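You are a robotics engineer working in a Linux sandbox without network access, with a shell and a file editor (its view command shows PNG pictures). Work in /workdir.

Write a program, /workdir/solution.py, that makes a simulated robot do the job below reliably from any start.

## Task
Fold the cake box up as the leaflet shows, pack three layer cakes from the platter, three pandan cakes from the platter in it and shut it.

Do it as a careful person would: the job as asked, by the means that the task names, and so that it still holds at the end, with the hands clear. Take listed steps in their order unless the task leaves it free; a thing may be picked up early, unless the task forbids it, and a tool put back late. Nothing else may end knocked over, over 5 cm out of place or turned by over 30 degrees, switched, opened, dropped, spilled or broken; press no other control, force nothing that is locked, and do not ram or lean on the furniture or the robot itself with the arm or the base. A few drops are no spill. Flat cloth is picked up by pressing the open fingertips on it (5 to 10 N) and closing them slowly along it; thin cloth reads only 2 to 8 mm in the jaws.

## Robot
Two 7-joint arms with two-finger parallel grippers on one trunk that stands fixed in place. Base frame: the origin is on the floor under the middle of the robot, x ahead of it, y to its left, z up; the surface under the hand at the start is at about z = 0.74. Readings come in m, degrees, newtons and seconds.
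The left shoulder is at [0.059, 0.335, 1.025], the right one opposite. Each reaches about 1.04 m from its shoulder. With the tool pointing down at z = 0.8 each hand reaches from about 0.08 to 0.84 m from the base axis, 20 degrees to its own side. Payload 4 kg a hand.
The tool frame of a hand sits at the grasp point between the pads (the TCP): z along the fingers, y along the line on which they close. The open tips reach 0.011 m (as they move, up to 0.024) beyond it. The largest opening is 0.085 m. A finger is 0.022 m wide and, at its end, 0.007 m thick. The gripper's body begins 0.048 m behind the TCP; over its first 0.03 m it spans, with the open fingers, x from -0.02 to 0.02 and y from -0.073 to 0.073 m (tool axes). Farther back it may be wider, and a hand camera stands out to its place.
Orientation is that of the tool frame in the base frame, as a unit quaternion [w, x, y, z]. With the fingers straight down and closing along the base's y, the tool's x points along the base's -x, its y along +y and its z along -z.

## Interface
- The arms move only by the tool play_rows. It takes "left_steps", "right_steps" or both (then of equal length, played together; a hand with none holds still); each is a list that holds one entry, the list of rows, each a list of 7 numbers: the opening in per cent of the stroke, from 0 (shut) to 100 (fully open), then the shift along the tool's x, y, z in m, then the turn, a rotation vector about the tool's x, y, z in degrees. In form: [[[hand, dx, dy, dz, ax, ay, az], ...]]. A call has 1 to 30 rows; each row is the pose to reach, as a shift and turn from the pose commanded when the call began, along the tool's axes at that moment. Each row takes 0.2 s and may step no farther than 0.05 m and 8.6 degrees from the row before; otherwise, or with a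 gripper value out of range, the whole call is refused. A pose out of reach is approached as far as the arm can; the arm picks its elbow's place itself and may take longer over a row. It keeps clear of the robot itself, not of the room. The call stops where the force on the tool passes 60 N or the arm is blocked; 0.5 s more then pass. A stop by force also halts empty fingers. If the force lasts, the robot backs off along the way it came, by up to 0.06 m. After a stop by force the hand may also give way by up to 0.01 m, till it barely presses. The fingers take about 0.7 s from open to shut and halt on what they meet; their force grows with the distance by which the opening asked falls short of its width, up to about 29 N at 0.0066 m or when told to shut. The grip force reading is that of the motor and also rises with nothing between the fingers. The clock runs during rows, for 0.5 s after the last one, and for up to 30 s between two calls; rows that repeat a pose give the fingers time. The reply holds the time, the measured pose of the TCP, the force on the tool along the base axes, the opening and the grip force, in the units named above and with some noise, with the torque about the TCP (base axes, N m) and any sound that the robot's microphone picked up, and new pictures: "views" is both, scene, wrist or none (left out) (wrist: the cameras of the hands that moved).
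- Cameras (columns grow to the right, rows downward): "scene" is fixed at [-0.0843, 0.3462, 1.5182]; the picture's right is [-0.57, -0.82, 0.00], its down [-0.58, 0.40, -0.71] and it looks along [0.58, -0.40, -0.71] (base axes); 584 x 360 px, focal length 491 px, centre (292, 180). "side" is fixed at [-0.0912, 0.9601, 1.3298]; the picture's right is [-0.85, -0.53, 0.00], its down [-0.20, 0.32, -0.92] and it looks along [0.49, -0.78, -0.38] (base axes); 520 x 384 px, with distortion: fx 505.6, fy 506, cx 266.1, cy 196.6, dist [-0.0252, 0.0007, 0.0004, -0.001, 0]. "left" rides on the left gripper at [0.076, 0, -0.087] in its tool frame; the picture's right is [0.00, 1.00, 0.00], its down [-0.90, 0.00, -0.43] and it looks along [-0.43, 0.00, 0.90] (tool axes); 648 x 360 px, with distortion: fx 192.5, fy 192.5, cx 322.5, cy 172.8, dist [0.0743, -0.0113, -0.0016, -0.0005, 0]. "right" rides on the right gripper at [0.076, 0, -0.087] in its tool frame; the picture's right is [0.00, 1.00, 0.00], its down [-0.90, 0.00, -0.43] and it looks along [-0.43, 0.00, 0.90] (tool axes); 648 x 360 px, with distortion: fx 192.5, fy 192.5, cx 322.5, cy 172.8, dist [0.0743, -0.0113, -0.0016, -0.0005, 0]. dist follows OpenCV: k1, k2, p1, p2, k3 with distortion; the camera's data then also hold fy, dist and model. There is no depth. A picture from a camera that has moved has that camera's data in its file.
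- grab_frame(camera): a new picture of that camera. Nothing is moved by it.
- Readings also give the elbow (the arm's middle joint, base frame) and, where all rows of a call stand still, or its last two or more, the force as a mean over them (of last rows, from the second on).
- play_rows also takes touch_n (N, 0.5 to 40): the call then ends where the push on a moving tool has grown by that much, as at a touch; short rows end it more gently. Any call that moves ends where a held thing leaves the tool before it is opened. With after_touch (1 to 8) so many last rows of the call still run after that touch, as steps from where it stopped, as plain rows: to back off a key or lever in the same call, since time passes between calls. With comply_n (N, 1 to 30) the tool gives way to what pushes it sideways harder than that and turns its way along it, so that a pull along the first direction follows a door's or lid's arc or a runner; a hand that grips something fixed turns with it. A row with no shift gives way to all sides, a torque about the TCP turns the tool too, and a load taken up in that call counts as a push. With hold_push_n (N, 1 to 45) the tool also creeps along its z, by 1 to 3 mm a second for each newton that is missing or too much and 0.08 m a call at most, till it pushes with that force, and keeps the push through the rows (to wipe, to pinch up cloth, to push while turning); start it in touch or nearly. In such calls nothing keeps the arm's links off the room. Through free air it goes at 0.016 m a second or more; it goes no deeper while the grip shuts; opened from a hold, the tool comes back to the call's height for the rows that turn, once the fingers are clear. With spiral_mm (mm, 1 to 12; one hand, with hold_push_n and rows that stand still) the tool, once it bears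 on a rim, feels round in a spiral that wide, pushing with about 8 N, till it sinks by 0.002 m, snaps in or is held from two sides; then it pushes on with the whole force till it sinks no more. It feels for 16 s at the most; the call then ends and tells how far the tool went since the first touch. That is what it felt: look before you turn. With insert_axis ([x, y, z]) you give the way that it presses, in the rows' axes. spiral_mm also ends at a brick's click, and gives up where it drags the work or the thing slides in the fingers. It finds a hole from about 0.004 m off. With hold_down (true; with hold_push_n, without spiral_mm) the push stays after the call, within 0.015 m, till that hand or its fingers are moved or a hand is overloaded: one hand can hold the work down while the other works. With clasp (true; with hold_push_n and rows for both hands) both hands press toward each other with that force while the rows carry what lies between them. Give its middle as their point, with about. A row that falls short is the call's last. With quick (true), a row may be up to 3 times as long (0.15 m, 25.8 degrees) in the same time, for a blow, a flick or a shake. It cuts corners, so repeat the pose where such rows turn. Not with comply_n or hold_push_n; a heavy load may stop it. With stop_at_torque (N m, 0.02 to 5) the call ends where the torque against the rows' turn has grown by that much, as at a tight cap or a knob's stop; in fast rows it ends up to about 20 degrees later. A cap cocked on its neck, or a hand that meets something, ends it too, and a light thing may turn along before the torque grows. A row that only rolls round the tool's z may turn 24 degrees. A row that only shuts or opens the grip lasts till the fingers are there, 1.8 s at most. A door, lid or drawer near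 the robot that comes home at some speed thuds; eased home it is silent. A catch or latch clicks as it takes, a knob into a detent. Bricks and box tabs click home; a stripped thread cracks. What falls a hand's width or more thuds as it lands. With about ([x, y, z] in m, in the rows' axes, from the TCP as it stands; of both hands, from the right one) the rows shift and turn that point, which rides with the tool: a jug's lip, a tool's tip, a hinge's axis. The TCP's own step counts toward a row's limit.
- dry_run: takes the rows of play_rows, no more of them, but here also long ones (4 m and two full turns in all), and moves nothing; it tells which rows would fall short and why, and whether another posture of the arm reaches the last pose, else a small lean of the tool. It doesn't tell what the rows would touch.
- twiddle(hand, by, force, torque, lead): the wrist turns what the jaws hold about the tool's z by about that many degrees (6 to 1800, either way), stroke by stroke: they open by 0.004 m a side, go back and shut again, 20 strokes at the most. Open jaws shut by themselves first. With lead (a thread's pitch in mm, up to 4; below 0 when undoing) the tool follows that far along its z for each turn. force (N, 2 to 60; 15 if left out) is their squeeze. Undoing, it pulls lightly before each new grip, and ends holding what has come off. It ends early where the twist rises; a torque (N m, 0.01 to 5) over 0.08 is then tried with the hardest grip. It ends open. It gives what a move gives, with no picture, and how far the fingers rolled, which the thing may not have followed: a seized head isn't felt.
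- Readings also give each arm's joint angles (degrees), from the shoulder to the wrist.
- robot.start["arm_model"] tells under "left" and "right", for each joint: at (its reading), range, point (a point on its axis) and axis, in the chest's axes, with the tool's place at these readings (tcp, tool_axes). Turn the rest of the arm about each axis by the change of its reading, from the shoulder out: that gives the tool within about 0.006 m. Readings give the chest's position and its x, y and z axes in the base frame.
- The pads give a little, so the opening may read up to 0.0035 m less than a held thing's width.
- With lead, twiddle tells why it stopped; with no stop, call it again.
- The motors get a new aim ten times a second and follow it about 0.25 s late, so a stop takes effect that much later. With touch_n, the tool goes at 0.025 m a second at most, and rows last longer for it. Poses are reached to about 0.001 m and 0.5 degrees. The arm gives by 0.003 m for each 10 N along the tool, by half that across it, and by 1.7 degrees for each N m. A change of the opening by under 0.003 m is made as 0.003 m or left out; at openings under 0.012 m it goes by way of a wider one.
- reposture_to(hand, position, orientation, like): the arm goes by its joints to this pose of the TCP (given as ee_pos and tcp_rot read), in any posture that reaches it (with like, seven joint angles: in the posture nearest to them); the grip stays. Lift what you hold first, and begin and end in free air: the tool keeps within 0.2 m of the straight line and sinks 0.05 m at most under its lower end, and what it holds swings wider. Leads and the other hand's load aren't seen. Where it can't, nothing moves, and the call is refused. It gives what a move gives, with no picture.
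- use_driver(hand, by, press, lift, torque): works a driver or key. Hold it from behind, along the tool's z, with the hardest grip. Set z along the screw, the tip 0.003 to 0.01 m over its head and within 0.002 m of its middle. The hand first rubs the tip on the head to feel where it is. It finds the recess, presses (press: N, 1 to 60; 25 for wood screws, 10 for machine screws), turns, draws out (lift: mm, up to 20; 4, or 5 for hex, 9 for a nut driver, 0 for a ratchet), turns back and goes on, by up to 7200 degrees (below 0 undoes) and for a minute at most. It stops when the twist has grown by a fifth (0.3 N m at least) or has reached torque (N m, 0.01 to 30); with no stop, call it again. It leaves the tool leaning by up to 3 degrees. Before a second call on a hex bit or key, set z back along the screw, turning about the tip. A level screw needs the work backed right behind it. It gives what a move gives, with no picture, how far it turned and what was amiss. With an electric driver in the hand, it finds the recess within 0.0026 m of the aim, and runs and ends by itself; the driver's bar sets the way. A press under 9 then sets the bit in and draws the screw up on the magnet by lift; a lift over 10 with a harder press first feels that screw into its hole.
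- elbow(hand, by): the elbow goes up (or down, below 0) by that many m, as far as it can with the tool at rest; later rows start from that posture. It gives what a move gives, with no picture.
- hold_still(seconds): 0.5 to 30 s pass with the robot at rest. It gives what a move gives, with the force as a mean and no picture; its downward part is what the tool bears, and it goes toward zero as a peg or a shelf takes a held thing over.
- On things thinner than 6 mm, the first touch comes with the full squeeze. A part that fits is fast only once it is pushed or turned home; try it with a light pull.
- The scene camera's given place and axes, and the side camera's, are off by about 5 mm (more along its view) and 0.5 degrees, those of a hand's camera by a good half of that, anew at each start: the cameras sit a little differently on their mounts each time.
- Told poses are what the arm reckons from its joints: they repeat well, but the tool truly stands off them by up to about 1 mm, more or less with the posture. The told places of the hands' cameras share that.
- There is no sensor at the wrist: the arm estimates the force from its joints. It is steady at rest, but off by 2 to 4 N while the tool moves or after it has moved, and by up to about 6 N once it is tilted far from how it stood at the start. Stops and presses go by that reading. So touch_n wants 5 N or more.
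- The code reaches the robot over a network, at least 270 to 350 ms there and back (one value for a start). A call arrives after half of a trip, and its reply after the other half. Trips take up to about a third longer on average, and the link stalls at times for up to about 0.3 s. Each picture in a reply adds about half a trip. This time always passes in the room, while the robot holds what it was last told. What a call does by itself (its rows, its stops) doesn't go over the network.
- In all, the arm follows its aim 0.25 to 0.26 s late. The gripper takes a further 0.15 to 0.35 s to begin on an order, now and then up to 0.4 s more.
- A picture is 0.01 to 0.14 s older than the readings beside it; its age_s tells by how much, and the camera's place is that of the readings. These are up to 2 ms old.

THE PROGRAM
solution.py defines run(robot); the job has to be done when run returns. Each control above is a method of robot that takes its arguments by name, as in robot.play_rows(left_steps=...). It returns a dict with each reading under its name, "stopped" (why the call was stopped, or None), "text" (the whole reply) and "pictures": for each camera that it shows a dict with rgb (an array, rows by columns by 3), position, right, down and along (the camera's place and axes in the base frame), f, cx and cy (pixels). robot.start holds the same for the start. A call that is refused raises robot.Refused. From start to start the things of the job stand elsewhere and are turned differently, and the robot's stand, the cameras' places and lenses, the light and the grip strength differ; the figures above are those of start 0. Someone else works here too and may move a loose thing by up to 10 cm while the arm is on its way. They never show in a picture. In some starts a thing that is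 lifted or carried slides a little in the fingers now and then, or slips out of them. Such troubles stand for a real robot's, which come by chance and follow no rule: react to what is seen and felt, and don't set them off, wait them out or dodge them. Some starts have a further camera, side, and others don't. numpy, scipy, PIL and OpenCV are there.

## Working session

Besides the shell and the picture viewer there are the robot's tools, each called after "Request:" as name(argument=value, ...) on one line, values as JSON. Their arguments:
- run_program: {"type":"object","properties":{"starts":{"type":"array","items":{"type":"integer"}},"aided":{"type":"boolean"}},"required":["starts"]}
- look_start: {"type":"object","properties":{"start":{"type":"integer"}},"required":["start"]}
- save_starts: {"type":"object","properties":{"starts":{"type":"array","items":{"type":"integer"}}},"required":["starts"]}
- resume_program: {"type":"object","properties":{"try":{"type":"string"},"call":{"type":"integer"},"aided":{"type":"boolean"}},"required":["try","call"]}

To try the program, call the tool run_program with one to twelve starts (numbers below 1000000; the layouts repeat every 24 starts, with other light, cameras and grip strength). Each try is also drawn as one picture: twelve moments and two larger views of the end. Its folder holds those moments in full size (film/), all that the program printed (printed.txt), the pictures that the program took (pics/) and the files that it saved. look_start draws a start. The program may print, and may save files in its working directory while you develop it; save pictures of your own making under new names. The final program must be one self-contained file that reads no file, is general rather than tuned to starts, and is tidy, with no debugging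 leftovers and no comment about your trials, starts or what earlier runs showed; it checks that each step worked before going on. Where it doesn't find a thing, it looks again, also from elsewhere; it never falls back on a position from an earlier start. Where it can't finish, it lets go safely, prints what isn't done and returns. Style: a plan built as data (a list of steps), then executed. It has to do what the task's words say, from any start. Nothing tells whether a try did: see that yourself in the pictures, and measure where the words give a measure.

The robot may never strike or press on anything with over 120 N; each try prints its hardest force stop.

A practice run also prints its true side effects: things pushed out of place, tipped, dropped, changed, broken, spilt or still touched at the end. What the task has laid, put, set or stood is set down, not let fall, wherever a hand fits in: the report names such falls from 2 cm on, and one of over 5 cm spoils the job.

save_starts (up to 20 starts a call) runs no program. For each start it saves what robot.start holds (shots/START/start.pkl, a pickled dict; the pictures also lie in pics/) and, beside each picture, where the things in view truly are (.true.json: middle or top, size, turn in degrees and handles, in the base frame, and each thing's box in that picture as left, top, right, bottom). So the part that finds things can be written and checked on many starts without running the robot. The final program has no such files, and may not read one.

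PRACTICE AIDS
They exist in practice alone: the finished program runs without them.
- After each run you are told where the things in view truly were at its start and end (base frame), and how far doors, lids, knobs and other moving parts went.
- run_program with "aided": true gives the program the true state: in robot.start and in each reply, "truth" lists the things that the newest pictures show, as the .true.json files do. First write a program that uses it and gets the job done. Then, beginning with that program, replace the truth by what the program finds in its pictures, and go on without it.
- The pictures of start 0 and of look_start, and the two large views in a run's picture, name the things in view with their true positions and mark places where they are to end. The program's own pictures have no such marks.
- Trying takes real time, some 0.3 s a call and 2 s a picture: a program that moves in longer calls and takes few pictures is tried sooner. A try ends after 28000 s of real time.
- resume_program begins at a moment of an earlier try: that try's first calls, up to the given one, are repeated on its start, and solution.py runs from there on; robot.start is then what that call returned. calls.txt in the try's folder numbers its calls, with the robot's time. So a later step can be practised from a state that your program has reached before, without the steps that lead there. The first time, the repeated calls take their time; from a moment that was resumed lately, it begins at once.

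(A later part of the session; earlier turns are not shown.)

Request:
run_program(starts=[0,6,9,10,11,15,16,20,22,23,4,21], aided=true)

```text
start 0: the program ran to its end; ended at 990 s after 497 calls; force stops 0; side effects: none; picture: runs/065_start0/film.png
truly, at the start (base frame, m): cake box middle [0.507, -0.184, 0.741], turned -159.0 degrees; layer cake middle [0.502, 0.212, 0.755], turned -82.0 degrees; cake box inside top [0.507, -0.185, 0.743], turned -159.0 degrees; layer cake middle [0.363, 0.197, 0.755], turned -80.0 degrees; layer cake middle [0.433, 0.204, 0.755], turned -89.0 degrees; pandan cake middle [0.37, 0.127, 0.755], turned -84.0 degrees; pandan cake middle [0.51, 0.142, 0.755], turned 16.0 degrees; pandan cake middle [0.44, 0.135, 0.755], turned -34.0 degrees; platter middle [0.436, 0.171, 0.746], turned -84.0 degrees; cake box front wall middle [0.47, -0.089, 0.741], turned to -0.0 degrees (shut 90.0, open 0.0); cake box right front ear middle [0.362, -0.13, 0.741], turned to -0.0 degrees (shut 90.0, open 0.0); cake box wall top middle [0.46, -0.064, 0.741], turned to -0.0 degrees (shut 90.0, open 0.0); cake box right side middle [0.399, -0.226, 0.741], turned to 0.0 degrees (shut 90.0, open 0.0); cake box inner wall middle [0.45, -0.038, 0.741], turned to 0.0 degrees (shut 90.0, open 0.0); cake box left front ear middle [0.578, -0.046, 0.741], turned to -0.0 degrees (shut 90.0, open 0.0); cake box back wall middle [0.544, -0.278, 0.741], turned to -0.0 degrees (shut 90.0, open 0.0)
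truly, at the end (base frame, m): cake box middle [0.435, 0.003, 0.741], turned 179.0 degrees; layer cake middle [0.488, 0.0, 0.754], turned 179.0 degrees; cake box inside top [0.435, 0.002, 0.743], turned 179.0 degrees; layer cake middle [0.437, 0.0, 0.754], turned 179.0 degrees; layer cake middle [0.383, 0.002, 0.754], turned 179.0 degrees; pandan cake middle [0.466, -0.043, 0.754], turned -6.0 degrees; pandan cake middle [0.403, -0.042, 0.754], turned -56.0 degrees; pandan cake middle [0.437, 0.041, 0.754], turned 31.0 degrees; cake box wall top middle [0.437, 0.077, 0.791], turned to 87.0 degrees (shut 90.0, open 0.0); cake box front wall middle [0.437, 0.08, 0.766], turned to 89.4 degrees (shut 90.0, open 0.0); cake box inner wall middle [0.437, 0.073, 0.767], turned to 92.2 degrees (shut 90.0, open 0.0); cake box right front ear middle [0.375, 0.078, 0.766], turned to 89.6 degrees (shut 90.0, open 0.0); cake box lid flap middle [0.437, 0.069, 0.764], turned to 84.7 degrees (shut 90.0, open 0.0); cake box left front ear middle [0.499, 0.076, 0.766], turned to 89.6 degrees (shut 90.0, open 0.0); platter middle [0.436, 0.171, 0.746], turned -84.0 degrees; cake box lid middle [0.435, -0.004, 0.787], turned to 95.0 degrees (shut 90.0, open 0.0)
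truly, parts that move: cake box front wall turns from 90 (shut) to 0 (open) degrees: -0 at the start, -0 to 90.6 on the way, 89.4 at the end; cake box right front ear turns from 90 (shut) to 0 (open) degrees: -0 at the start, -73.3 to 168.6 on the way, 89.6 at the end; cake box wall top turns from 90 (shut) to 0 (open) degrees: -0 at the start, -0 to 95 on the way, 87 at the end; cake box right side turns from 90 (shut) to 0 (open) degrees: 0 at the start, 0 to 160 on the way, 89.8 at the end; cake box inner wall turns from 90 (shut) to 0 (open) degrees: 0 at the start, 0 to 154.4 on the way, 92.2 at the end; cake box left front ear turns from 90 (shut) to 0 (open) degrees: -0 at the start, -76.4 to 168.4 on the way, 89.6 at the end; cake box back wall turns from 90 (shut) to 0 (open) degrees: -0 at the start, -0.1 to 90.5 on the way, 87.6 at the end; cake box right back ear turns from 90 (shut) to 0 (open) degrees: 0 at the start, -73.2 to 167.9 on the way, 89.4 at the end

start 6: the program crashed; ended at 814 s after 373 calls; force stops 0; side effects: layer cake was let fall 4 cm into its place; picture: runs/065_start6/film.png
truly, at the start (base frame, m): cake box middle [0.389, -0.072, 0.741], turned 174.0 degrees; layer cake middle [0.428, 0.22, 0.755], turned 53.0 degrees; cake box inside top [0.389, -0.073, 0.743], turned 174.0 degrees; layer cake middle [0.487, 0.182, 0.755], turned 62.0 degrees; layer cake middle [0.369, 0.257, 0.755], turned 60.0 degrees; pandan cake middle [0.406, 0.316, 0.755], turned 158.0 degrees; pandan cake middle [0.524, 0.242, 0.755], turned 58.0 degrees; pandan cake middle [0.465, 0.279, 0.755], turned 108.0 degrees; cake box front wall middle [0.399, 0.029, 0.741], turned to -0.0 degrees (shut 90.0, open 0.0); cake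 box wall top middle [0.402, 0.057, 0.741], turned to -0.0 degrees (shut 90.0, open 0.0); cake box right side middle [0.273, -0.06, 0.741], turned to -0.0 degrees (shut 90.0, open 0.0); cake box inner wall middle [0.405, 0.084, 0.741], turned to -0.0 degrees (shut 90.0, open 0.0); cake box right front ear middle [0.284, 0.042, 0.741], turned to -0.0 degrees (shut 90.0, open 0.0); cake box left side middle [0.504, -0.084, 0.741], turned to 0.0 degrees (shut 90.0, open 0.0); cake box left front ear middle [0.515, 0.018, 0.741], turned to -0.0 degrees (shut 90.0, open 0.0); cake box back wall middle [0.379, -0.172, 0.741], turned to -0.0 degrees (shut 90.0, open 0.0)
truly, at the end (base frame, m): cake box middle [0.436, 0.008, 0.741], turned 179.0 degrees; layer cake middle [0.502, 0.063, 0.758], turned -1.0 degrees; cake box inside top [0.436, 0.006, 0.743], turned 179.0 degrees; layer cake middle [0.428, 0.22, 0.755], turned 53.0 degrees; layer cake middle [0.369, 0.257, 0.755], turned 60.0 degrees; pandan cake middle [0.406, 0.316, 0.755], turned 158.0 degrees; pandan cake middle [0.524, 0.242, 0.755], turned 58.0 degrees; pandan cake middle [0.465, 0.279, 0.755], turned 108.0 degrees; cake box left side middle [0.527, 0.007, 0.766], turned to 89.8 degrees (shut 90.0, open 0.0); cake box wall top middle [0.436, 0.081, 0.791], turned to 87.5 degrees (shut 90.0, open 0.0); cake box left back ear middle [0.499, -0.065, 0.766], turned to 92.4 degrees (shut 90.0, open 0.0); cake box left front ear middle [0.499, 0.08, 0.766], turned to 89.6 degrees (shut 90.0, open 0.0); cake box inner wall middle [0.436, 0.077, 0.767], turned to 91.6 degrees (shut 90.0, open 0.0); cake box front wall middle [0.436, 0.084, 0.766], turned to 89.4 degrees (shut 90.0, open 0.0); cake box lid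 flap middle [0.434, -0.222, 0.871], turned to 67.9 degrees (shut 90.0, open 0.0); cake box back wall middle [0.435, -0.089, 0.756], turned to 35.0 degrees (shut 90.0, open 0.0)
truly, parts that move: cake box front wall turns from 90 (shut) to 0 (open) degrees: -0 at the start, -0 to 90.6 on the way, 89.4 at the end; cake box wall top turns from 90 (shut) to 0 (open) degrees: -0 at the start, -0 to 95 on the way, 87.5 at the end; cake box right side turns from 90 (shut) to 0 (open) degrees: -0 at the start, -0 to 160.3 on the way, 89.8 at the end; cake box inner wall turns from 90 (shut) to 0 (open) degrees: -0 at the start, -0 to 154.4 on the way, 91.6 at the end; cake box right front ear turns from 90 (shut) to 0 (open) degrees: -0 at the start, -75.4 to 170.4 on the way, 89.6 at the end; cake box left side turns from 90 (shut) to 0 (open) degrees: 0 at the start, 0 to 160.4 on the way, 89.8 at the end; cake box left front ear turns from 90 (shut) to 0 (open) degrees: -0 at the start, -76.9 to 168.1 on the way, 89.6 at the end; cake box back wall turns from 90 (shut) to 0 (open) degrees: -0 at the start, -0.1 to 35 on the way, 35 at the end
pack layer cake 1: the cake has left the jaws
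Traceback (most recent call last):
  File "solution.py", line 1514, in run
    try: _run(SPY)
         ~~~~^^^^^
  File "solution.py", line 1434, in run
    while left and carry_out(left[0], job):
                   ~~~~~~~~~^^^^^^^^^^^^^^
  File "solution.py", line 1509, in carry_out
    ok=_carry(step._replace(act=act),job); SPY.say('   ->',ok,'%.3f %.3f %.1f'%(job.box.x,job.box.y,job.box.yaw%360),' '.join(f'{SHORT[n]}={v:.0f}' for n,v in job.angles.items() if abs(v)>2),'elb',np.round(job.arms.reply['right_elbow'],2)); return ok
  File "solution.py", line 1422, in carry_out
    step.act(job, attempt)
    ~~~~~~~~^^^^^^^^^^^^^^
  File "solution.py", line 1508, in act
    def act(job,attempt,f=step.act): SPY.say(SPY.n,'TRY',attempt); return f(job,attempt)
                                                                          ~^^^^^^^^^^^^^
  File "solution.py", line 1054, in pack_cake
    job.note_cakes(job.eyes.view('left'))
                   ~~~~~~~~~~~~~^^^^^^^^
  File "solution.py", line 689, in view
    return View(hand, self.robot.grab_frame(camera=hand)['pictures'][hand])
                      ~~~~~~~~~~~~~~~~~~~~~^^^^^^^^^^^^^
  File "solution.py", line 1472, in call
    if t['name'].endswith(' cake') and fr.f_code.co_name in('pack_cake','grasp','set_down') and np.hypot(*(np.array(t['centre'])-r['left_ee_pos'])[:2])<0.025: F+=' cake%s t%d'%(np.round((np.array(t['centre'])-r['left_ee_pos'])*1000),t['tilt'])
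                                                                                                                                 ~^^^^^^^^^^^^^^^
KeyError: 'left_ee_pos'

start 9: the program ran to its end; ended at 1001 s after 498 calls; force stops 0; side effects: none; picture: runs/065_start9/film.png
truly, at the start (base frame, m): cake box middle [0.522, -0.209, 0.741], turned -164.0 degrees; layer cake middle [0.467, 0.177, 0.755], turned -111.0 degrees; cake box inside top [0.522, -0.211, 0.743], turned -164.0 degrees; layer cake middle [0.531, 0.148, 0.755], turned -120.0 degrees; layer cake middle [0.595, 0.119, 0.755], turned -113.0 degrees; pandan cake middle [0.566, 0.055, 0.755], turned -15.0 degrees; pandan cake middle [0.502, 0.084, 0.755], turned -65.0 degrees; pandan cake middle [0.438, 0.113, 0.755], turned -115.0 degrees; platter middle [0.517, 0.117, 0.746], turned -115.0 degrees; cake box right front ear middle [0.382, -0.142, 0.741], turned to -0.0 degrees (shut 90.0, open 0.0); cake box front wall middle [0.494, -0.112, 0.741], turned to -0.0 degrees (shut 90.0, open 0.0); cake box wall top middle [0.486, -0.085, 0.741], turned to -0.0 degrees (shut 90.0, open 0.0); cake box inner wall middle [0.479, -0.058, 0.741], turned to 0.0 degrees (shut 90.0, open 0.0); cake box right side middle [0.41, -0.241, 0.741], turned to 0.0 degrees (shut 90.0, open 0.0); green napkin middle [0.738, 0.29, 0.755], its own corners [[0.709, 0.269, 0.741], [0.684, 0.3, 0.77], [0.676, 0.351, 0.743], [0.834, 0.216, 0.741]], 29% lying open; cake box left front ear middle [0.605, -0.079, 0.741], turned to -0.0 degrees (shut 90.0, open 0.0)
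truly, at the end (base frame, m): cake box middle [0.433, -0.061, 0.741], turned 180.0 degrees; layer cake middle [0.485, -0.065, 0.754], turned 180.0 degrees; cake box inside top [0.433, -0.063, 0.743], turned 180.0 degrees; layer cake middle [0.433, -0.065, 0.754], turned 180.0 degrees; layer cake middle [0.381, -0.065, 0.754], turned 180.0 degrees; pandan cake middle [0.462, -0.106, 0.754], turned -50.0 degrees; pandan cake middle [0.4, -0.107, 0.754], turned -99.0 degrees; pandan cake middle [0.431, -0.023, 0.754], turned 0.0 degrees; cake box wall top middle [0.433, 0.012, 0.791], turned to 86.7 degrees (shut 90.0, open 0.0); cake box front wall middle [0.433, 0.015, 0.766], turned to 89.4 degrees (shut 90.0, open 0.0); cake box inner wall middle [0.433, 0.008, 0.767], turned to 92.4 degrees (shut 90.0, open 0.0); cake box right front ear middle [0.37, 0.012, 0.766], turned to 89.6 degrees (shut 90.0, open 0.0); cake box lid flap middle [0.433, 0.004, 0.766], turned to 85.7 degrees (shut 90.0, open 0.0); cake box left front ear middle [0.495, 0.012, 0.766], turned to 89.6 degrees (shut 90.0, open 0.0); cake box lid middle [0.433, -0.068, 0.788], turned to 94.0 degrees (shut 90.0, open 0.0); cake box back wall middle [0.432, -0.139, 0.766], turned to 87.6 degrees (shut 90.0, open 0.0)
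truly, parts that move: cake box right front ear turns from 90 (shut) to 0 (open) degrees: -0 at the start, -69.5 to 169.1 on the way, 89.6 at the end; cake box front wall turns from 90 (shut) to 0 (open) degrees: -0 at the start, -0 to 90.9 on the way, 89.4 at the end; cake box wall top turns from 90 (shut) to 0 (open) degrees: -0 at the start, -0 to 95 on the way, 86.7 at the end; cake box inner wall turns from 90 (shut) to 0 (open) degrees: 0 at the start, 0 to 154.4 on the way, 92.4 at the end; cake box right side turns from 90 (shut) to 0 (open) degrees: 0 at the start, 0 to 159.3 on the way, 89.8 at the end; cake box left front ear turns from 90 (shut) to 0 (open) degrees: -0 at the start, -71.5 to 168.9 on the way, 89.6 at the end; cake box right back ear turns from 90 (shut) to 0 (open) degrees: 0 at the start, -69.5 to 168.7 on the way, 90 at the end; cake box back wall turns from 90 (shut) to 0 (open) degrees: -0 at the start, -0.1 to 90.5 on the way, 87.6 at the end

start 10: the program ran to its end; ended at 955 s after 487 calls; force stops 0; side effects: none; picture: runs/065_start10/film.png
truly, at the start (base frame, m): cake box middle [0.448, -0.206, 0.741], turned -179.0 degrees; layer cake middle [0.494, 0.108, 0.755], turned -168.0 degrees; cake box inside top [0.448, -0.208, 0.743], turned -179.0 degrees; layer cake middle [0.483, 0.177, 0.755], turned -175.0 degrees; layer cake middle [0.471, 0.246, 0.755], turned -166.0 degrees; pandan cake middle [0.413, 0.166, 0.755], turned -120.0 degrees; pandan cake middle [0.402, 0.235, 0.755], turned -170.0 degrees; pandan cake middle [0.425, 0.097, 0.755], turned -70.0 degrees; cake box left front ear middle [0.562, -0.101, 0.741], turned to -0.0 degrees (shut 90.0, open 0.0); cake box left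 side middle [0.564, -0.203, 0.741], turned to 0.0 degrees (shut 90.0, open 0.0); cake box front wall middle [0.446, -0.105, 0.741], turned to -0.0 degrees (shut 90.0, open 0.0); cake box wall top middle [0.445, -0.077, 0.741], turned to -0.0 degrees (shut 90.0, open 0.0); cake box inner wall middle [0.444, -0.049, 0.741], turned to -0.0 degrees (shut 90.0, open 0.0); cake box left back ear middle [0.566, -0.304, 0.741], turned to 0.0 degrees (shut 90.0, open 0.0); cake box back wall middle [0.451, -0.307, 0.741], turned to -0.0 degrees (shut 90.0, open 0.0); cake box leaflet middle [0.788, -0.039, 0.873], turned -73.0 degrees
truly, at the end (base frame, m): cake box middle [0.435, -0.035, 0.741], turned 180.0 degrees; layer cake middle [0.487, -0.037, 0.754], turned 179.0 degrees; cake box inside top [0.435, -0.036, 0.743], turned 180.0 degrees; layer cake middle [0.434, -0.036, 0.754], turned 180.0 degrees; layer cake middle [0.382, -0.036, 0.754], turned 180.0 degrees; pandan cake middle [0.466, -0.079, 0.754], turned -40.0 degrees; pandan cake middle [0.404, -0.079, 0.754], turned -106.0 degrees; pandan cake middle [0.435, 0.004, 0.754], turned -170.0 degrees; cake box wall top middle [0.435, 0.039, 0.791], turned to 87.1 degrees (shut 90.0, open 0.0); cake box front wall middle [0.435, 0.042, 0.766], turned to 89.4 degrees (shut 90.0, open 0.0); cake box inner wall middle [0.435, 0.035, 0.767], turned to 92.0 degrees (shut 90.0, open 0.0); cake box lid flap middle [0.435, 0.03, 0.768], turned to 86.3 degrees (shut 90.0, open 0.0); cake box right front ear middle [0.373, 0.039, 0.766], turned to 89.6 degrees (shut 90.0, open 0.0); cake box left front ear middle [0.498, 0.038, 0.766], turned to 89.6 degrees (shut 90.0, open 0.0); cake box lid middle [0.435, -0.042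, 0.789], turned to 93.4 degrees (shut 90.0, open 0.0); cake box back wall middle [0.434, -0.112, 0.766], turned to 87.5 degrees (shut 90.0, open 0.0)
truly, parts that move: cake box left front ear turns from 90 (shut) to 0 (open) degrees: -0 at the start, -52.2 to 168.3 on the way, 89.6 at the end; cake box left side turns from 90 (shut) to 0 (open) degrees: 0 at the start, 0 to 154.3 on the way, 89.8 at the end; cake box front wall turns from 90 (shut) to 0 (open) degrees: -0 at the start, -0 to 90.7 on the way, 89.4 at the end; cake box wall top turns from 90 (shut) to 0 (open) degrees: -0 at the start, -0 to 95 on the way, 87.1 at the end; cake box inner wall turns from 90 (shut) to 0 (open) degrees: -0 at the start, -0 to 154.4 on the way, 92 at the end; cake box left back ear turns from 90 (shut) to 0 (open) degrees: 0 at the start, -52.2 to 169.7 on the way, 89.9 at the end; cake box back wall turns from 90 (shut) to 0 (open) degrees: -0 at the start, -0.1 to 90.5 on the way, 87.5 at the end; cake box right side turns from 90 (shut) to 0 (open) degrees: 0 at the start, 0 to 160.7 on the way, 89.8 at the end

start 11: the program ran to its end; ended at 1021 s after 504 calls; force stops 0; side effects: none; picture: runs/065_start11/film.png
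truly, at the start (base frame, m): cake box middle [0.47, -0.277, 0.741], turned -154.0 degrees; layer cake middle [0.628, 0.063, 0.755], turned 114.0 degrees; cake box inside top [0.47, -0.278, 0.743], turned -154.0 degrees; layer cake middle [0.497, 0.015, 0.755], turned 112.0 degrees; layer cake middle [0.563, 0.039, 0.755], turned 105.0 degrees; pandan cake middle [0.539, 0.105, 0.755], turned 160.0 degrees; pandan cake middle [0.604, 0.129, 0.755], turned 110.0 degrees; pandan cake middle [0.473, 0.08, 0.755], turned -150.0 degrees; cake box front wall middle [0.425, -0.186, 0.741], turned to -0.0 degrees (shut 90.0, open 0.0); cake box left side middle [0.574, -0.226, 0.741], turned to 0.0 degrees (shut 90.0, open 0.0); cake box back wall middle [0.514, -0.368, 0.741], turned to -0.0 degrees (shut 90.0, open 0.0); cake box wall top middle [0.413, -0.161, 0.741], turned to -0.0 degrees (shut 90.0, open 0.0); cake box right side middle [0.365, -0.328, 0.741], turned to 0.0 degrees (shut 90.0, open 0.0); cake box left front ear middle [0.529, -0.134, 0.741], turned to -0.0 degrees (shut 90.0, open 0.0); cake box inner wall middle [0.401, -0.136, 0.741], turned to 0.0 degrees (shut 90.0, open 0.0); cake box left back ear middle [0.618, -0.316, 0.741], turned to 0.0 degrees (shut 90.0, open 0.0)
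truly, at the end (base frame, m): cake box middle [0.437, -0.12, 0.741], turned 179.0 degrees; layer cake middle [0.489, -0.125, 0.754], turned -1.0 degrees; cake box inside top [0.437, -0.122, 0.743], turned 179.0 degrees; layer cake middle [0.435, -0.124, 0.754], turned -1.0 degrees; layer cake middle [0.384, -0.123, 0.754], turned -1.0 degrees; pandan cake middle [0.467, -0.168, 0.754], turned -140.0 degrees; pandan cake middle [0.405, -0.166, 0.754], turned 174.0 degrees; pandan cake middle [0.438, -0.082, 0.754], turned 124.0 degrees; cake box wall top middle [0.438, -0.047, 0.791], turned to 87.2 degrees (shut 90.0, open 0.0); cake box front wall middle [0.438, -0.043, 0.766], turned to 89.4 degrees (shut 90.0, open 0.0); cake box inner wall middle [0.438, -0.051, 0.767], turned to 92.0 degrees (shut 90.0, open 0.0); cake box right front ear middle [0.376, -0.046, 0.766], turned to 89.6 degrees (shut 90.0, open 0.0); cake box lid flap middle [0.438, -0.055, 0.764], turned to 84.7 degrees (shut 90.0, open 0.0); cake box left front ear middle [0.5, -0.048, 0.766], turned to 89.6 degrees (shut 90.0, open 0.0); cake box back wall middle [0.435, -0.198, 0.766], turned to 87.6 degrees (shut 90.0, open 0.0); cake box lid middle [0.437, -0.127, 0.787], turned to 95.0 degrees (shut 90.0, open 0.0)
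truly, parts that move: cake box front wall turns from 90 (shut) to 0 (open) degrees: -0 at the start, -0 to 90.9 on the way, 89.4 at the end; cake box left side turns from 90 (shut) to 0 (open) degrees: 0 at the start, 0 to 160.4 on the way, 89.8 at the end; cake box back wall turns from 90 (shut) to 0 (open) degrees: -0 at the start, -0.1 to 90.5 on the way, 87.6 at the end; cake box wall top turns from 90 (shut) to 0 (open) degrees: -0 at the start, -0 to 95 on the way, 87.2 at the end; cake box right side turns from 90 (shut) to 0 (open) degrees: 0 at the start, 0 to 160 on the way, 89.8 at the end; cake box left front ear turns from 90 (shut) to 0 (open) degrees: -0 at the start, -74.7 to 168.7 on the way, 89.6 at the end; cake box inner wall turns from 90 (shut) to 0 (open) degrees: 0 at the start, -0.1 to 154.4 on the way, 92 at the end; cake box left back ear turns from 90 (shut) to 0 (open) degrees: 0 at the start, -74.6 to 169.1 on the way, 89.5 at the end

start 15: the program ran to its end; ended at 1061 s after 553 calls; force stops 0; side effects: none; picture: runs/065_start15/film.png
truly, at the start (base frame, m): cake box middle [0.528, -0.189, 0.741], turned -171.0 degrees; layer cake middle [0.589, 0.233, 0.755], turned -86.0 degrees; cake box inside top [0.529, -0.191, 0.743], turned -171.0 degrees; layer cake middle [0.519, 0.23, 0.755], turned -93.0 degrees; layer cake middle [0.449, 0.227, 0.755], turned -84.0 degrees; pandan cake middle [0.591, 0.163, 0.755], turned 12.0 degrees; pandan cake middle [0.521, 0.16, 0.755], turned -38.0 degrees; pandan cake middle [0.451, 0.157, 0.755], turned -88.0 degrees; cake box front wall middle [0.513, -0.089, 0.741], turned to -0.0 degrees (shut 90.0, open 0.0); cake box wall top middle [0.508, -0.061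, 0.741], turned to -0.0 degrees (shut 90.0, open 0.0); cake box inner wall middle [0.504, -0.034, 0.741], turned to 0.0 degrees (shut 90.0, open 0.0); cake box left front ear middle [0.627, -0.07, 0.741], turned to -0.0 degrees (shut 90.0, open 0.0); cake box left side middle [0.643, -0.171, 0.741], turned to 0.0 degrees (shut 90.0, open 0.0); platter middle [0.52, 0.196, 0.746], turned -88.0 degrees; cake box right front ear middle [0.398, -0.106, 0.741], turned to -0.0 degrees (shut 90.0, open 0.0); cake box right side middle [0.414, -0.207, 0.741], turned to 0.0 degrees (shut 90.0, open 0.0)
truly, at the end (base frame, m): cake box middle [0.434, 0.015, 0.741], turned 176.0 degrees; layer cake middle [0.497, 0.064, 0.754], turned 176.0 degrees; cake box inside top [0.434, 0.013, 0.743], turned 176.0 degrees; layer cake middle [0.44, 0.027, 0.754], turned -174.0 degrees; layer cake middle [0.383, 0.071, 0.754], turned 176.0 degrees; pandan cake middle [0.487, 0.029, 0.754], turned -48.0 degrees; pandan cake middle [0.397, 0.034, 0.754], turned -58.0 degrees; pandan cake middle [0.439, 0.062, 0.754], turned 25.0 degrees; cake box wall top middle [0.439, 0.088, 0.791], turned to 84.1 degrees (shut 90.0, open 0.0); cake box lid flap middle [0.438, 0.08, 0.786], turned to 91.0 degrees (shut 90.0, open 0.0); cake box front wall middle [0.439, 0.092, 0.766], turned to 89.4 degrees (shut 90.0, open 0.0); cake box inner wall middle [0.439, 0.085, 0.767], turned to 95.1 degrees (shut 90.0, open 0.0); cake box right front ear middle [0.377, 0.092, 0.766], turned to 89.6 degrees (shut 90.0, open 0.0); cake box lid middle [0.434, 0.007, 0.798], turned to 86.8 degrees (shut 90.0, open 0.0); cake box back wall middle [0.429, -0.063, 0.766], turned to 86.9 degrees (shut 90.0, open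 0.0); cake box left front ear middle [0.501, 0.084, 0.766], turned to 89.6 degrees (shut 90.0, open 0.0)
truly, parts that move: cake box front wall turns from 90 (shut) to 0 (open) degrees: -0 at the start, -0 to 90.6 on the way, 89.4 at the end; cake box wall top turns from 90 (shut) to 0 (open) degrees: -0 at the start, -0 to 95 on the way, 84.1 at the end; cake box inner wall turns from 90 (shut) to 0 (open) degrees: 0 at the start, -0.1 to 154.4 on the way, 95.1 at the end; cake box left front ear turns from 90 (shut) to 0 (open) degrees: -0 at the start, -74.8 to 168 on the way, 89.6 at the end; cake box left side turns from 90 (shut) to 0 (open) degrees: 0 at the start, 0 to 160.2 on the way, 89.8 at the end; cake box right front ear turns from 90 (shut) to 0 (open) degrees: -0 at the start, -76.3 to 167.7 on the way, 89.6 at the end; cake box right side turns from 90 (shut) to 0 (open) degrees: 0 at the start, 0 to 160.6 on the way, 89.8 at the end; cake box right back ear turns from 90 (shut) to 0 (open) degrees: 0 at the start, -76.2 to 168.6 on the way, 89.4 at the end
Not done: press the lid home

start 16: the program ran to its end; ended at 1000 s after 503 calls; force stops 0; side effects: none; picture: runs/065_start16/film.png
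truly, at the start (base frame, m): cake box middle [0.418, -0.111, 0.741], turned -162.0 degrees; layer cake middle [0.452, 0.329, 0.755], turned -174.0 degrees; cake box inside top [0.418, -0.113, 0.743], turned -162.0 degrees; layer cake middle [0.457, 0.189, 0.755], turned -176.0 degrees; layer cake middle [0.455, 0.259, 0.755], turned 177.0 degrees; pandan cake middle [0.382, 0.326, 0.755], turned -178.0 degrees; pandan cake middle [0.387, 0.186, 0.755], turned -78.0 degrees; pandan cake middle [0.385, 0.256, 0.755], turned -128.0 degrees; cake box left side middle [0.528, -0.076, 0.741], turned to 0.0 degrees (shut 90.0, open 0.0); cake box front wall middle [0.387, -0.015, 0.741], turned to -0.0 degrees (shut 90.0, open 0.0); cake box left front ear middle [0.497, 0.021, 0.741], turned to -0.0 degrees (shut 90.0, open 0.0); cake box wall top middle [0.379, 0.012, 0.741], turned to -0.0 degrees (shut 90.0, open 0.0); cake box inner wall middle [0.37, 0.038, 0.741], turned to 0.0 degrees (shut 90.0, open 0.0); green napkin middle [0.688, 0.441, 0.755], its own corners [[0.659, 0.42, 0.741], [0.633, 0.45, 0.77], [0.626, 0.501, 0.743], [0.784, 0.367, 0.741]], 29% lying open; cake box back wall middle [0.448, -0.208, 0.741], turned to -0.0 degrees (shut 90.0, open 0.0); cake box left back ear middle [0.559, -0.172, 0.741], turned to 0.0 degrees (shut 90.0, open 0.0)
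truly, at the end (base frame, m): cake box middle [0.436, 0.009, 0.741], turned 179.0 degrees; layer cake middle [0.488, 0.005, 0.754], turned 179.0 degrees; cake box inside top [0.436, 0.008, 0.743], turned 179.0 degrees; layer cake middle [0.439, 0.006, 0.754], turned -1.0 degrees; layer cake middle [0.387, 0.007, 0.754], turned -2.0 degrees; pandan cake middle [0.467, -0.035, 0.754], turned -66.0 degrees; pandan cake middle [0.404, -0.034, 0.754], turned -129.0 degrees; pandan cake middle [0.437, 0.05, 0.754], turned 165.0 degrees; cake box wall top middle [0.437, 0.083, 0.791], turned to 87.4 degrees (shut 90.0, open 0.0); cake box front wall middle [0.438, 0.086, 0.766], turned to 89.4 degrees (shut 90.0, open 0.0); cake box inner wall middle [0.437, 0.079, 0.767], turned to 91.8 degrees (shut 90.0, open 0.0); cake box right front ear middle [0.375, 0.084, 0.766], turned to 89.6 degrees (shut 90.0, open 0.0); cake box lid flap middle [0.437, 0.074, 0.765], turned to 85.3 degrees (shut 90.0, open 0.0); cake box left front ear middle [0.5, 0.081, 0.766], turned to 89.6 degrees (shut 90.0, open 0.0); cake box back wall middle [0.435, -0.068, 0.766], turned to 87.6 degrees (shut 90.0, open 0.0); cake box lid middle [0.436, 0.002, 0.788], turned to 94.4 degrees (shut 90.0, open 0.0)
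truly, parts that move: cake box left side turns from 90 (shut) to 0 (open) degrees: 0 at the start, 0 to 154.6 on the way, 89.8 at the end; cake box front wall turns from 90 (shut) to 0 (open) degrees: -0 at the start, -0 to 91 on the way, 89.4 at the end; cake box left front ear turns from 90 (shut) to 0 (open) degrees: -0 at the start, -53.4 to 168.4 on the way, 89.6 at the end; cake box wall top turns from 90 (shut) to 0 (open) degrees: -0 at the start, -0 to 95 on the way, 87.4 at the end; cake box inner wall turns from 90 (shut) to 0 (open) degrees: 0 at the start, 0 to 154.4 on the way, 91.8 at the end; cake box back wall turns from 90 (shut) to 0 (open) degrees: -0 at the start, -0.1 to 90.5 on the way, 87.6 at the end; cake box left back ear turns from 90 (shut) to 0 (open) degrees: 0 at the start, -53.4 to 168.6 on the way, 89.5 at the end; cake box lid turns from 90 (shut) to 0 (open) degrees: 0 at the start, -0.4 to 94.4 on the way, 94.4 at the end

start 20: the program ran to its end; ended at 1039 s after 523 calls; force stops 0; side effects: none; picture: runs/065_start20/film.png
truly, at the start (base frame, m): cake box middle [0.443, -0.093, 0.741], turned 161.0 degrees; layer cake middle [0.471, 0.309, 0.755], turned 158.0 degrees; cake box inside top [0.443, -0.094, 0.743], turned 161.0 degrees; layer cake middle [0.41, 0.183, 0.755], turned 156.0 degrees; layer cake middle [0.441, 0.246, 0.755], turned 149.0 degrees; pandan cake middle [0.408, 0.34, 0.755], turned 154.0 degrees; pandan cake middle [0.378, 0.277, 0.755], turned -156.0 degrees; pandan cake middle [0.347, 0.214, 0.755], turned -106.0 degrees; cake box right front ear middle [0.366, 0.042, 0.741], turned to -0.0 degrees (shut 90.0, open 0.0); cake box right side middle [0.333, -0.055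, 0.741], turned to 0.0 degrees (shut 90.0, open 0.0); cake box front wall middle [0.476, 0.003, 0.741], turned to -0.0 degrees (shut 90.0, open 0.0); cake box wall top middle [0.485, 0.03, 0.741], turned to -0.0 degrees (shut 90.0, open 0.0); cake box inner wall middle [0.494, 0.056, 0.741], turned to 0.0 degrees (shut 90.0, open 0.0); green napkin middle [0.688, 0.44, 0.755], its own corners [[0.659, 0.419, 0.741], [0.634, 0.45, 0.77], [0.626, 0.501, 0.743], [0.784, 0.366, 0.741]], 29% lying open; cake box right back ear middle [0.301, -0.151, 0.741], turned to 0.0 degrees (shut 90.0, open 0.0); platter middle [0.41, 0.261, 0.746], turned 154.0 degrees
truly, at the end (base frame, m): cake box middle [0.437, 0.014, 0.741], turned -180.0 degrees; layer cake middle [0.49, 0.011, 0.754], turned 0.0 degrees; cake box inside top [0.437, 0.012, 0.743], turned -180.0 degrees; layer cake middle [0.437, 0.011, 0.754], turned 0.0 degrees; layer cake middle [0.383, 0.011, 0.754], turned 0.0 degrees; pandan cake middle [0.467, -0.03, 0.754], turned -90.0 degrees; pandan cake middle [0.406, -0.032, 0.754], turned -156.0 degrees; pandan cake middle [0.436, 0.053, 0.754], turned 140.0 degrees; cake box wall top middle [0.436, 0.088, 0.791], turned to 87.3 degrees (shut 90.0, open 0.0); cake box front wall middle [0.436, 0.091, 0.766], turned to 89.4 degrees (shut 90.0, open 0.0); cake box inner wall middle [0.436, 0.084, 0.767], turned to 91.8 degrees (shut 90.0, open 0.0); cake box right front ear middle [0.374, 0.087, 0.766], turned to 89.6 degrees (shut 90.0, open 0.0); cake box lid flap middle [0.436, 0.079, 0.765], turned to 85.2 degrees (shut 90.0, open 0.0); cake box left front ear middle [0.499, 0.088, 0.766], turned to 89.6 degrees (shut 90.0, open 0.0); cake box lid middle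 [0.437, 0.007, 0.788], turned to 94.5 degrees (shut 90.0, open 0.0); cake box back wall middle [0.437, -0.064, 0.766], turned to 87.6 degrees (shut 90.0, open 0.0)
truly, parts that move: cake box right front ear turns from 90 (shut) to 0 (open) degrees: -0 at the start, -77.4 to 169.2 on the way, 89.6 at the end; cake box right side turns from 90 (shut) to 0 (open) degrees: 0 at the start, 0 to 160.5 on the way, 89.8 at the end; cake box front wall turns from 90 (shut) to 0 (open) degrees: -0 at the start, -0 to 90.6 on the way, 89.4 at the end; cake box wall top turns from 90 (shut) to 0 (open) degrees: -0 at the start, -0 to 95 on the way, 87.3 at the end; cake box inner wall turns from 90 (shut) to 0 (open) degrees: 0 at the start, 0 to 154.4 on the way, 91.8 at the end; cake box right back ear turns from 90 (shut) to 0 (open) degrees: 0 at the start, -77.4 to 169.3 on the way, 89.9 at the end; cake box back wall turns from 90 (shut) to 0 (open) degrees: -0 at the start, -0.1 to 90.5 on the way, 87.6 at the end; cake box left back ear turns from 90 (shut) to 0 (open) degrees: 0 at the start, -76.8 to 167.9 on the way, 89.8 at the end

start 22: the program ran to its end; ended at 1045 s after 501 calls; force stops 0; side effects: none; picture: runs/065_start22/film.png
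truly, at the start (base frame, m): cake box middle [0.452, -0.132, 0.741], turned 177.0 degrees; layer cake middle [0.513, 0.232, 0.755], turned -126.0 degrees; cake box inside top [0.451, -0.134, 0.743], turned 177.0 degrees; layer cake middle [0.457, 0.274, 0.755], turned -133.0 degrees; layer cake middle [0.402, 0.317, 0.755], turned -124.0 degrees; pandan cake middle [0.47, 0.176, 0.755], turned -28.0 degrees; pandan cake middle [0.415, 0.219, 0.755], turned -78.0 degrees; pandan cake middle [0.359, 0.262, 0.755], turned -128.0 degrees; cake box front wall middle [0.457, -0.031, 0.741], turned to -0.0 degrees (shut 90.0, open 0.0); cake box wall top middle [0.459, -0.003, 0.741], turned to -0.0 degrees (shut 90.0, open 0.0); cake box inner wall middle [0.46, 0.025, 0.741], turned to 0.0 degrees (shut 90.0, open 0.0); cake box left front ear middle [0.573, -0.036, 0.741], turned to -0.0 degrees (shut 90.0, open 0.0); cake box right front ear middle [0.341, -0.023, 0.741], turned to -0.0 degrees (shut 90.0, open 0.0); cake box left side middle [0.568, -0.138, 0.741], turned to 0.0 degrees (shut 90.0, open 0.0); cake box right side middle [0.336, -0.125, 0.741], turned to 0.0 degrees (shut 90.0, open 0.0); platter middle [0.437, 0.247, 0.746], turned -128.0 degrees
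truly, at the end (base frame, m): cake box middle [0.436, 0.011, 0.741], turned 179.0 degrees; layer cake middle [0.489, 0.006, 0.754], turned 179.0 degrees; cake box inside top [0.436, 0.01, 0.743], turned 179.0 degrees; layer cake middle [0.439, 0.006, 0.754], turned 179.0 degrees; layer cake middle [0.386, 0.008, 0.754], turned 179.0 degrees; pandan cake middle [0.467, -0.034, 0.754], turned -13.0 degrees; pandan cake middle [0.405, -0.032, 0.754], turned -65.0 degrees; pandan cake middle [0.437, 0.05, 0.754], turned -128.0 degrees; cake box wall top middle [0.437, 0.085, 0.791], turned to 87.4 degrees (shut 90.0, open 0.0); cake box front wall middle [0.437, 0.088, 0.766], turned to 89.4 degrees (shut 90.0, open 0.0); cake box inner wall middle [0.437, 0.081, 0.767], turned to 91.8 degrees (shut 90.0, open 0.0); cake box right front ear middle [0.375, 0.085, 0.766], turned to 89.6 degrees (shut 90.0, open 0.0); cake box lid flap middle [0.437, 0.076, 0.764], turned to 84.9 degrees (shut 90.0, open 0.0); cake box left front ear middle [0.499, 0.084, 0.766], turned to 89.6 degrees (shut 90.0, open 0.0); cake box lid middle [0.436, 0.004, 0.787], turned to 94.8 degrees (shut 90.0, open 0.0); cake box back wall middle [0.435, -0.066, 0.766], turned to 87.6 degrees (shut 90.0, open 0.0)
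truly, parts that move: cake box front wall turns from 90 (shut) to 0 (open) degrees: -0 at the start, -0 to 91 on the way, 89.4 at the end; cake box wall top turns from 90 (shut) to 0 (open) degrees: -0 at the start, -0 to 95 on the way, 87.4 at the end; cake box inner wall turns from 90 (shut) to 0 (open) degrees: 0 at the start, -0.1 to 154.4 on the way, 91.8 at the end; cake box left front ear turns from 90 (shut) to 0 (open) degrees: -0 at the start, -73.7 to 168.3 on the way, 89.6 at the end; cake box right front ear turns from 90 (shut) to 0 (open) degrees: -0 at the start, -75.6 to 169.4 on the way, 89.6 at the end; cake box left side turns from 90 (shut) to 0 (open) degrees: 0 at the start, 0 to 160.1 on the way, 89.8 at the end; cake box right side turns from 90 (shut) to 0 (open) degrees: 0 at the start, 0 to 160.5 on the way, 89.8 at the end; cake box back wall turns from 90 (shut) to 0 (open) degrees: -0 at the start, -0.1 to 90.5 on the way, 87.6 at the end

start 23: the program ran to its end; ended at 1016 s after 504 calls; force stops 0; side effects: none; picture: runs/065_start23/film.png
truly, at the start (base frame, m): cake box middle [0.531, -0.226, 0.741], turned 166.0 degrees; layer cake middle [0.551, 0.093, 0.755], turned -87.0 degrees; cake box inside top [0.531, -0.227, 0.743], turned 166.0 degrees; layer cake middle [0.482, 0.083, 0.755], turned -78.0 degrees; layer cake middle [0.62, 0.103, 0.755], turned -80.0 degrees; pandan cake middle [0.492, 0.014, 0.755], turned -82.0 degrees; pandan cake middle [0.63, 0.034, 0.755], turned 18.0 degrees; pandan cake middle [0.561, 0.024, 0.755], turned -32.0 degrees; cake box right side middle [0.419, -0.197, 0.741], turned to 0.0 degrees (shut 90.0, open 0.0); cake box back wall middle [0.506,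 -0.324, 0.741], turned to -0.0 degrees (shut 90.0, open 0.0); cake box front wall middle [0.557, -0.127, 0.741], turned to -0.0 degrees (shut 90.0, open 0.0); cake box right back ear middle [0.394, -0.294, 0.741], turned to 0.0 degrees (shut 90.0, open 0.0); cake box right front ear middle [0.444, -0.097, 0.741], turned to -0.0 degrees (shut 90.0, open 0.0); cake box wall top middle [0.563, -0.1, 0.741], turned to -0.0 degrees (shut 90.0, open 0.0); cake box left side middle [0.644, -0.254, 0.741], turned to 0.0 degrees (shut 90.0, open 0.0); cake box inner wall middle [0.57, -0.074, 0.741], turned to -0.0 degrees (shut 90.0, open 0.0)
truly, at the end (base frame, m): cake box middle [0.416, -0.107, 0.741], turned -177.0 degrees; layer cake middle [0.471, -0.107, 0.754], turned -177.0 degrees; cake box inside top [0.416, -0.109, 0.743], turned -177.0 degrees; layer cake middle [0.418, -0.109, 0.754], turned -177.0 degrees; layer cake middle [0.365, -0.113, 0.754], turned -177.0 degrees; pandan cake middle [0.451, -0.149, 0.754], turned -49.0 degrees; pandan cake middle [0.389, -0.153, 0.754], turned 1.0 degrees; pandan cake middle [0.415, -0.068, 0.754], turned 38.0 degrees; cake box wall top middle [0.412, -0.034, 0.791], turned to 87.2 degrees (shut 90.0, open 0.0); cake box front wall middle [0.411, -0.03, 0.766], turned to 89.4 degrees (shut 90.0, open 0.0); cake box inner wall middle [0.412, -0.037, 0.767], turned to 92.0 degrees (shut 90.0, open 0.0); cake box right front ear middle [0.349, -0.037, 0.766], turned to 89.6 degrees (shut 90.0, open 0.0); cake box lid flap middle [0.412, -0.042, 0.766], turned to 85.8 degrees (shut 90.0, open 0.0); cake box left front ear middle [0.474, -0.03, 0.766], turned to 89.6 degrees (shut 90.0, open 0.0); cake box lid middle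 [0.416, -0.114, 0.789], turned to 94.0 degrees (shut 90.0, open 0.0); cake box back wall middle [0.42, -0.184, 0.766], turned to 87.6 degrees (shut 90.0, open 0.0)
truly, parts that move: cake box right side turns from 90 (shut) to 0 (open) degrees: 0 at the start, 0 to 160.1 on the way, 89.8 at the end; cake box back wall turns from 90 (shut) to 0 (open) degrees: -0 at the start, -0.3 to 90.5 on the way, 87.6 at the end; cake box front wall turns from 90 (shut) to 0 (open) degrees: -0 at the start, -0 to 90.6 on the way, 89.4 at the end; cake box right back ear turns from 90 (shut) to 0 (open) degrees: 0 at the start, -73.9 to 168.5 on the way, 90.3 at the end; cake box right front ear turns from 90 (shut) to 0 (open) degrees: -0 at the start, -74 to 168.8 on the way, 89.6 at the end; cake box wall top turns from 90 (shut) to 0 (open) degrees: -0 at the start, -0 to 95 on the way, 87.2 at the end; cake box left side turns from 90 (shut) to 0 (open) degrees: 0 at the start, 0 to 159.8 on the way, 89.7 at the end; cake box inner wall turns from 90 (shut) to 0 (open) degrees: -0 at the start, -0 to 154.4 on the way, 92 at the end

start 4: the program ran to its end; ended at 1009 s after 506 calls; force stops 0; side effects: none; picture: runs/065_start4/film.png
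truly, at the start (base frame, m): cake box middle [0.507, -0.235, 0.741], turned 159.0 degrees; layer cake middle [0.403, 0.145, 0.755], turned 117.0 degrees; cake box inside top [0.506, -0.237, 0.743], turned 159.0 degrees; layer cake middle [0.53, 0.204, 0.755], turned 119.0 degrees; layer cake middle [0.466, 0.175, 0.755], turned 110.0 degrees; pandan cake middle [0.501, 0.267, 0.755], turned 115.0 degrees; pandan cake middle [0.437, 0.238, 0.755], turned 165.0 degrees; pandan cake middle [0.373, 0.209, 0.755], turned -145.0 degrees; cake box wall top middle [0.552, -0.114, 0.741], turned to -0.0 degrees (shut 90.0, open 0.0); cake box inner wall middle [0.562, -0.089, 0.741], turned to -0.0 degrees (shut 90.0, open 0.0); cake box front wall middle [0.543, -0.14, 0.741], turned to -0.0 degrees (shut 90.0, open 0.0); cake box right front ear middle [0.434, -0.099, 0.741], turned to -0.0 degrees (shut 90.0, open 0.0); cake box left front ear middle [0.652, -0.18, 0.741], turned to -0.0 degrees (shut 90.0, open 0.0); cake box right side middle [0.398, -0.194, 0.741], turned to 0.0 degrees (shut 90.0, open 0.0); platter middle [0.452, 0.205, 0.746], turned 115.0 degrees; cake box left side middle [0.616, -0.276, 0.741], turned to 0.0 degrees (shut 90.0, open 0.0)
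truly, at the end (base frame, m): cake box middle [0.436, 0.009, 0.741], turned 179.0 degrees; layer cake middle [0.488, 0.004, 0.754], turned -1.0 degrees; cake box inside top [0.436, 0.007, 0.743], turned 179.0 degrees; layer cake middle [0.437, 0.005, 0.754], turned -1.0 degrees; layer cake middle [0.384, 0.005, 0.754], turned -1.0 degrees; pandan cake middle [0.465, -0.038, 0.754], turned -131.0 degrees; pandan cake middle [0.403, -0.036, 0.754], turned 178.0 degrees; pandan cake middle [0.436, 0.048, 0.754], turned 115.0 degrees; cake box wall top middle [0.436, 0.082, 0.791], turned to 87.1 degrees (shut 90.0, open 0.0); cake box front wall middle [0.436, 0.086, 0.766], turned to 89.4 degrees (shut 90.0, open 0.0); cake box inner wall middle [0.436, 0.078, 0.767], turned to 92.0 degrees (shut 90.0, open 0.0); cake box right front ear middle [0.374, 0.083, 0.766], turned to 89.6 degrees (shut 90.0, open 0.0); cake box lid flap middle [0.436, 0.074, 0.764], turned to 84.7 degrees (shut 90.0, open 0.0); cake box left front ear middle [0.499, 0.082, 0.766], turned to 89.6 degrees (shut 90.0, open 0.0); cake box lid middle [0.436, 0.002, 0.787], turned to 95.0 degrees (shut 90.0, open 0.0); cake box back wall middle [0.435, -0.069, 0.766], turned to 87.6 degrees (shut 90.0, open 0.0)
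truly, parts that move: cake box wall top turns from 90 (shut) to 0 (open) degrees: -0 at the start, -0 to 95 on the way, 87.1 at the end; cake box inner wall turns from 90 (shut) to 0 (open) degrees: -0 at the start, -0.1 to 154.4 on the way, 92 at the end; cake box front wall turns from 90 (shut) to 0 (open) degrees: -0 at the start, -0 to 90.8 on the way, 89.4 at the end; cake box right front ear turns from 90 (shut) to 0 (open) degrees: -0 at the start, -73.4 to 169 on the way, 89.6 at the end; cake box left front ear turns from 90 (shut) to 0 (open) degrees: -0 at the start, -73.9 to 168.6 on the way, 89.6 at the end; cake box right side turns from 90 (shut) to 0 (open) degrees: 0 at the start, 0 to 160 on the way, 89.8 at the end; cake box left side turns from 90 (shut) to 0 (open) degrees: 0 at the start, 0 to 160.3 on the way, 89.8 at the end; cake box right back ear turns from 90 (shut) to 0 (open) degrees: 0 at the start, -73.4 to 169.2 on the way, 89.4 at the end

start 21: the program ran to its end; ended at 1007 s after 504 calls; force stops 0; side effects: none; picture: runs/065_start21/film.png
truly, at the start (base frame, m): cake box middle [0.519, -0.319, 0.741], turned 168.0 degrees; layer cake middle [0.54, -0.07, 0.755], turned 115.0 degrees; cake box inside top [0.519, -0.321, 0.743], turned 168.0 degrees; layer cake middle [0.604, -0.042, 0.755], turned 108.0 degrees; layer cake middle [0.669, -0.014, 0.755], turned 117.0 degrees; pandan cake middle [0.577, 0.022, 0.755], turned 163.0 degrees; pandan cake middle [0.512, -0.005, 0.755], turned -147.0 degrees; pandan cake middle [0.641, 0.05, 0.755], turned 113.0 degrees; platter middle [0.591, -0.011, 0.746], turned 113.0 degrees; cake box front wall middle [0.541, -0.22, 0.741], turned to -0.0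 degrees (shut 90.0, open 0.0); cake box left side middle [0.633, -0.344, 0.741], turned to 0.0 degrees (shut 90.0, open 0.0); cake box wall top middle [0.547, -0.193, 0.741], turned to -0.0 degrees (shut 90.0, open 0.0); cake box left front ear middle [0.655, -0.244, 0.741], turned to -0.0 degrees (shut 90.0, open 0.0); cake box back wall middle [0.498, -0.418, 0.741], turned to -0.0 degrees (shut 90.0, open 0.0); cake box inner wall middle [0.553, -0.166, 0.741], turned to -0.0 degrees (shut 90.0, open 0.0); cake box right side middle [0.406, -0.294, 0.741], turned to 0.0 degrees (shut 90.0, open 0.0)
truly, at the end (base frame, m): cake box middle [0.436, -0.206, 0.741], turned 179.0 degrees; layer cake middle [0.486, -0.211, 0.754], turned -1.0 degrees; cake box inside top [0.436, -0.208, 0.743], turned 179.0 degrees; layer cake middle [0.433, -0.21, 0.754], turned -1.0 degrees; layer cake middle [0.382, -0.208, 0.754], turned -1.0 degrees; pandan cake middle [0.465, -0.254, 0.754], turned -116.0 degrees; pandan cake middle [0.403, -0.252, 0.754], turned 177.0 degrees; pandan cake middle [0.435, -0.169, 0.754], turned 127.0 degrees; cake box wall top middle [0.437, -0.133, 0.791], turned to 87.4 degrees (shut 90.0, open 0.0); cake box front wall middle [0.437, -0.13, 0.766], turned to 89.4 degrees (shut 90.0, open 0.0); cake box inner wall middle [0.437, -0.137, 0.767], turned to 91.7 degrees (shut 90.0, open 0.0); cake box right front ear middle [0.375, -0.132, 0.766], turned to 89.6 degrees (shut 90.0, open 0.0); cake box lid flap middle [0.437, -0.141, 0.764], turned to 84.7 degrees (shut 90.0, open 0.0); cake box left front ear middle [0.5, -0.134, 0.766], turned to 89.6 degrees (shut 90.0, open 0.0); cake box lid middle [0.436, -0.213, 0.787], turned to 95.0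 degrees (shut 90.0, open 0.0); cake box back wall middle [0.434, -0.284, 0.766], turned to 87.7 degrees (shut 90.0, open 0.0)
truly, parts that move: cake box front wall turns from 90 (shut) to 0 (open) degrees: -0 at the start, -0 to 90.6 on the way, 89.4 at the end; cake box left side turns from 90 (shut) to 0 (open) degrees: 0 at the start, 0 to 160.7 on the way, 89.8 at the end; cake box wall top turns from 90 (shut) to 0 (open) degrees: -0 at the start, -0 to 94.9 on the way, 87.4 at the end; cake box left front ear turns from 90 (shut) to 0 (open) degrees: -0 at the start, -77.1 to 168.8 on the way, 89.6 at the end; cake box back wall turns from 90 (shut) to 0 (open) degrees: -0 at the start, -0.1 to 90.5 on the way, 87.7 at the end; cake box inner wall turns from 90 (shut) to 0 (open) degrees: -0 at the start, -0 to 154.4 on the way, 91.7 at the end; cake box right side turns from 90 (shut) to 0 (open) degrees: 0 at the start, 0 to 159.6 on the way, 89.7 at the end; cake box right front ear turns from 90 (shut) to 0 (open) degrees: -0 at the start, -71.7 to 168.2 on the way, 89.6 at the end
```

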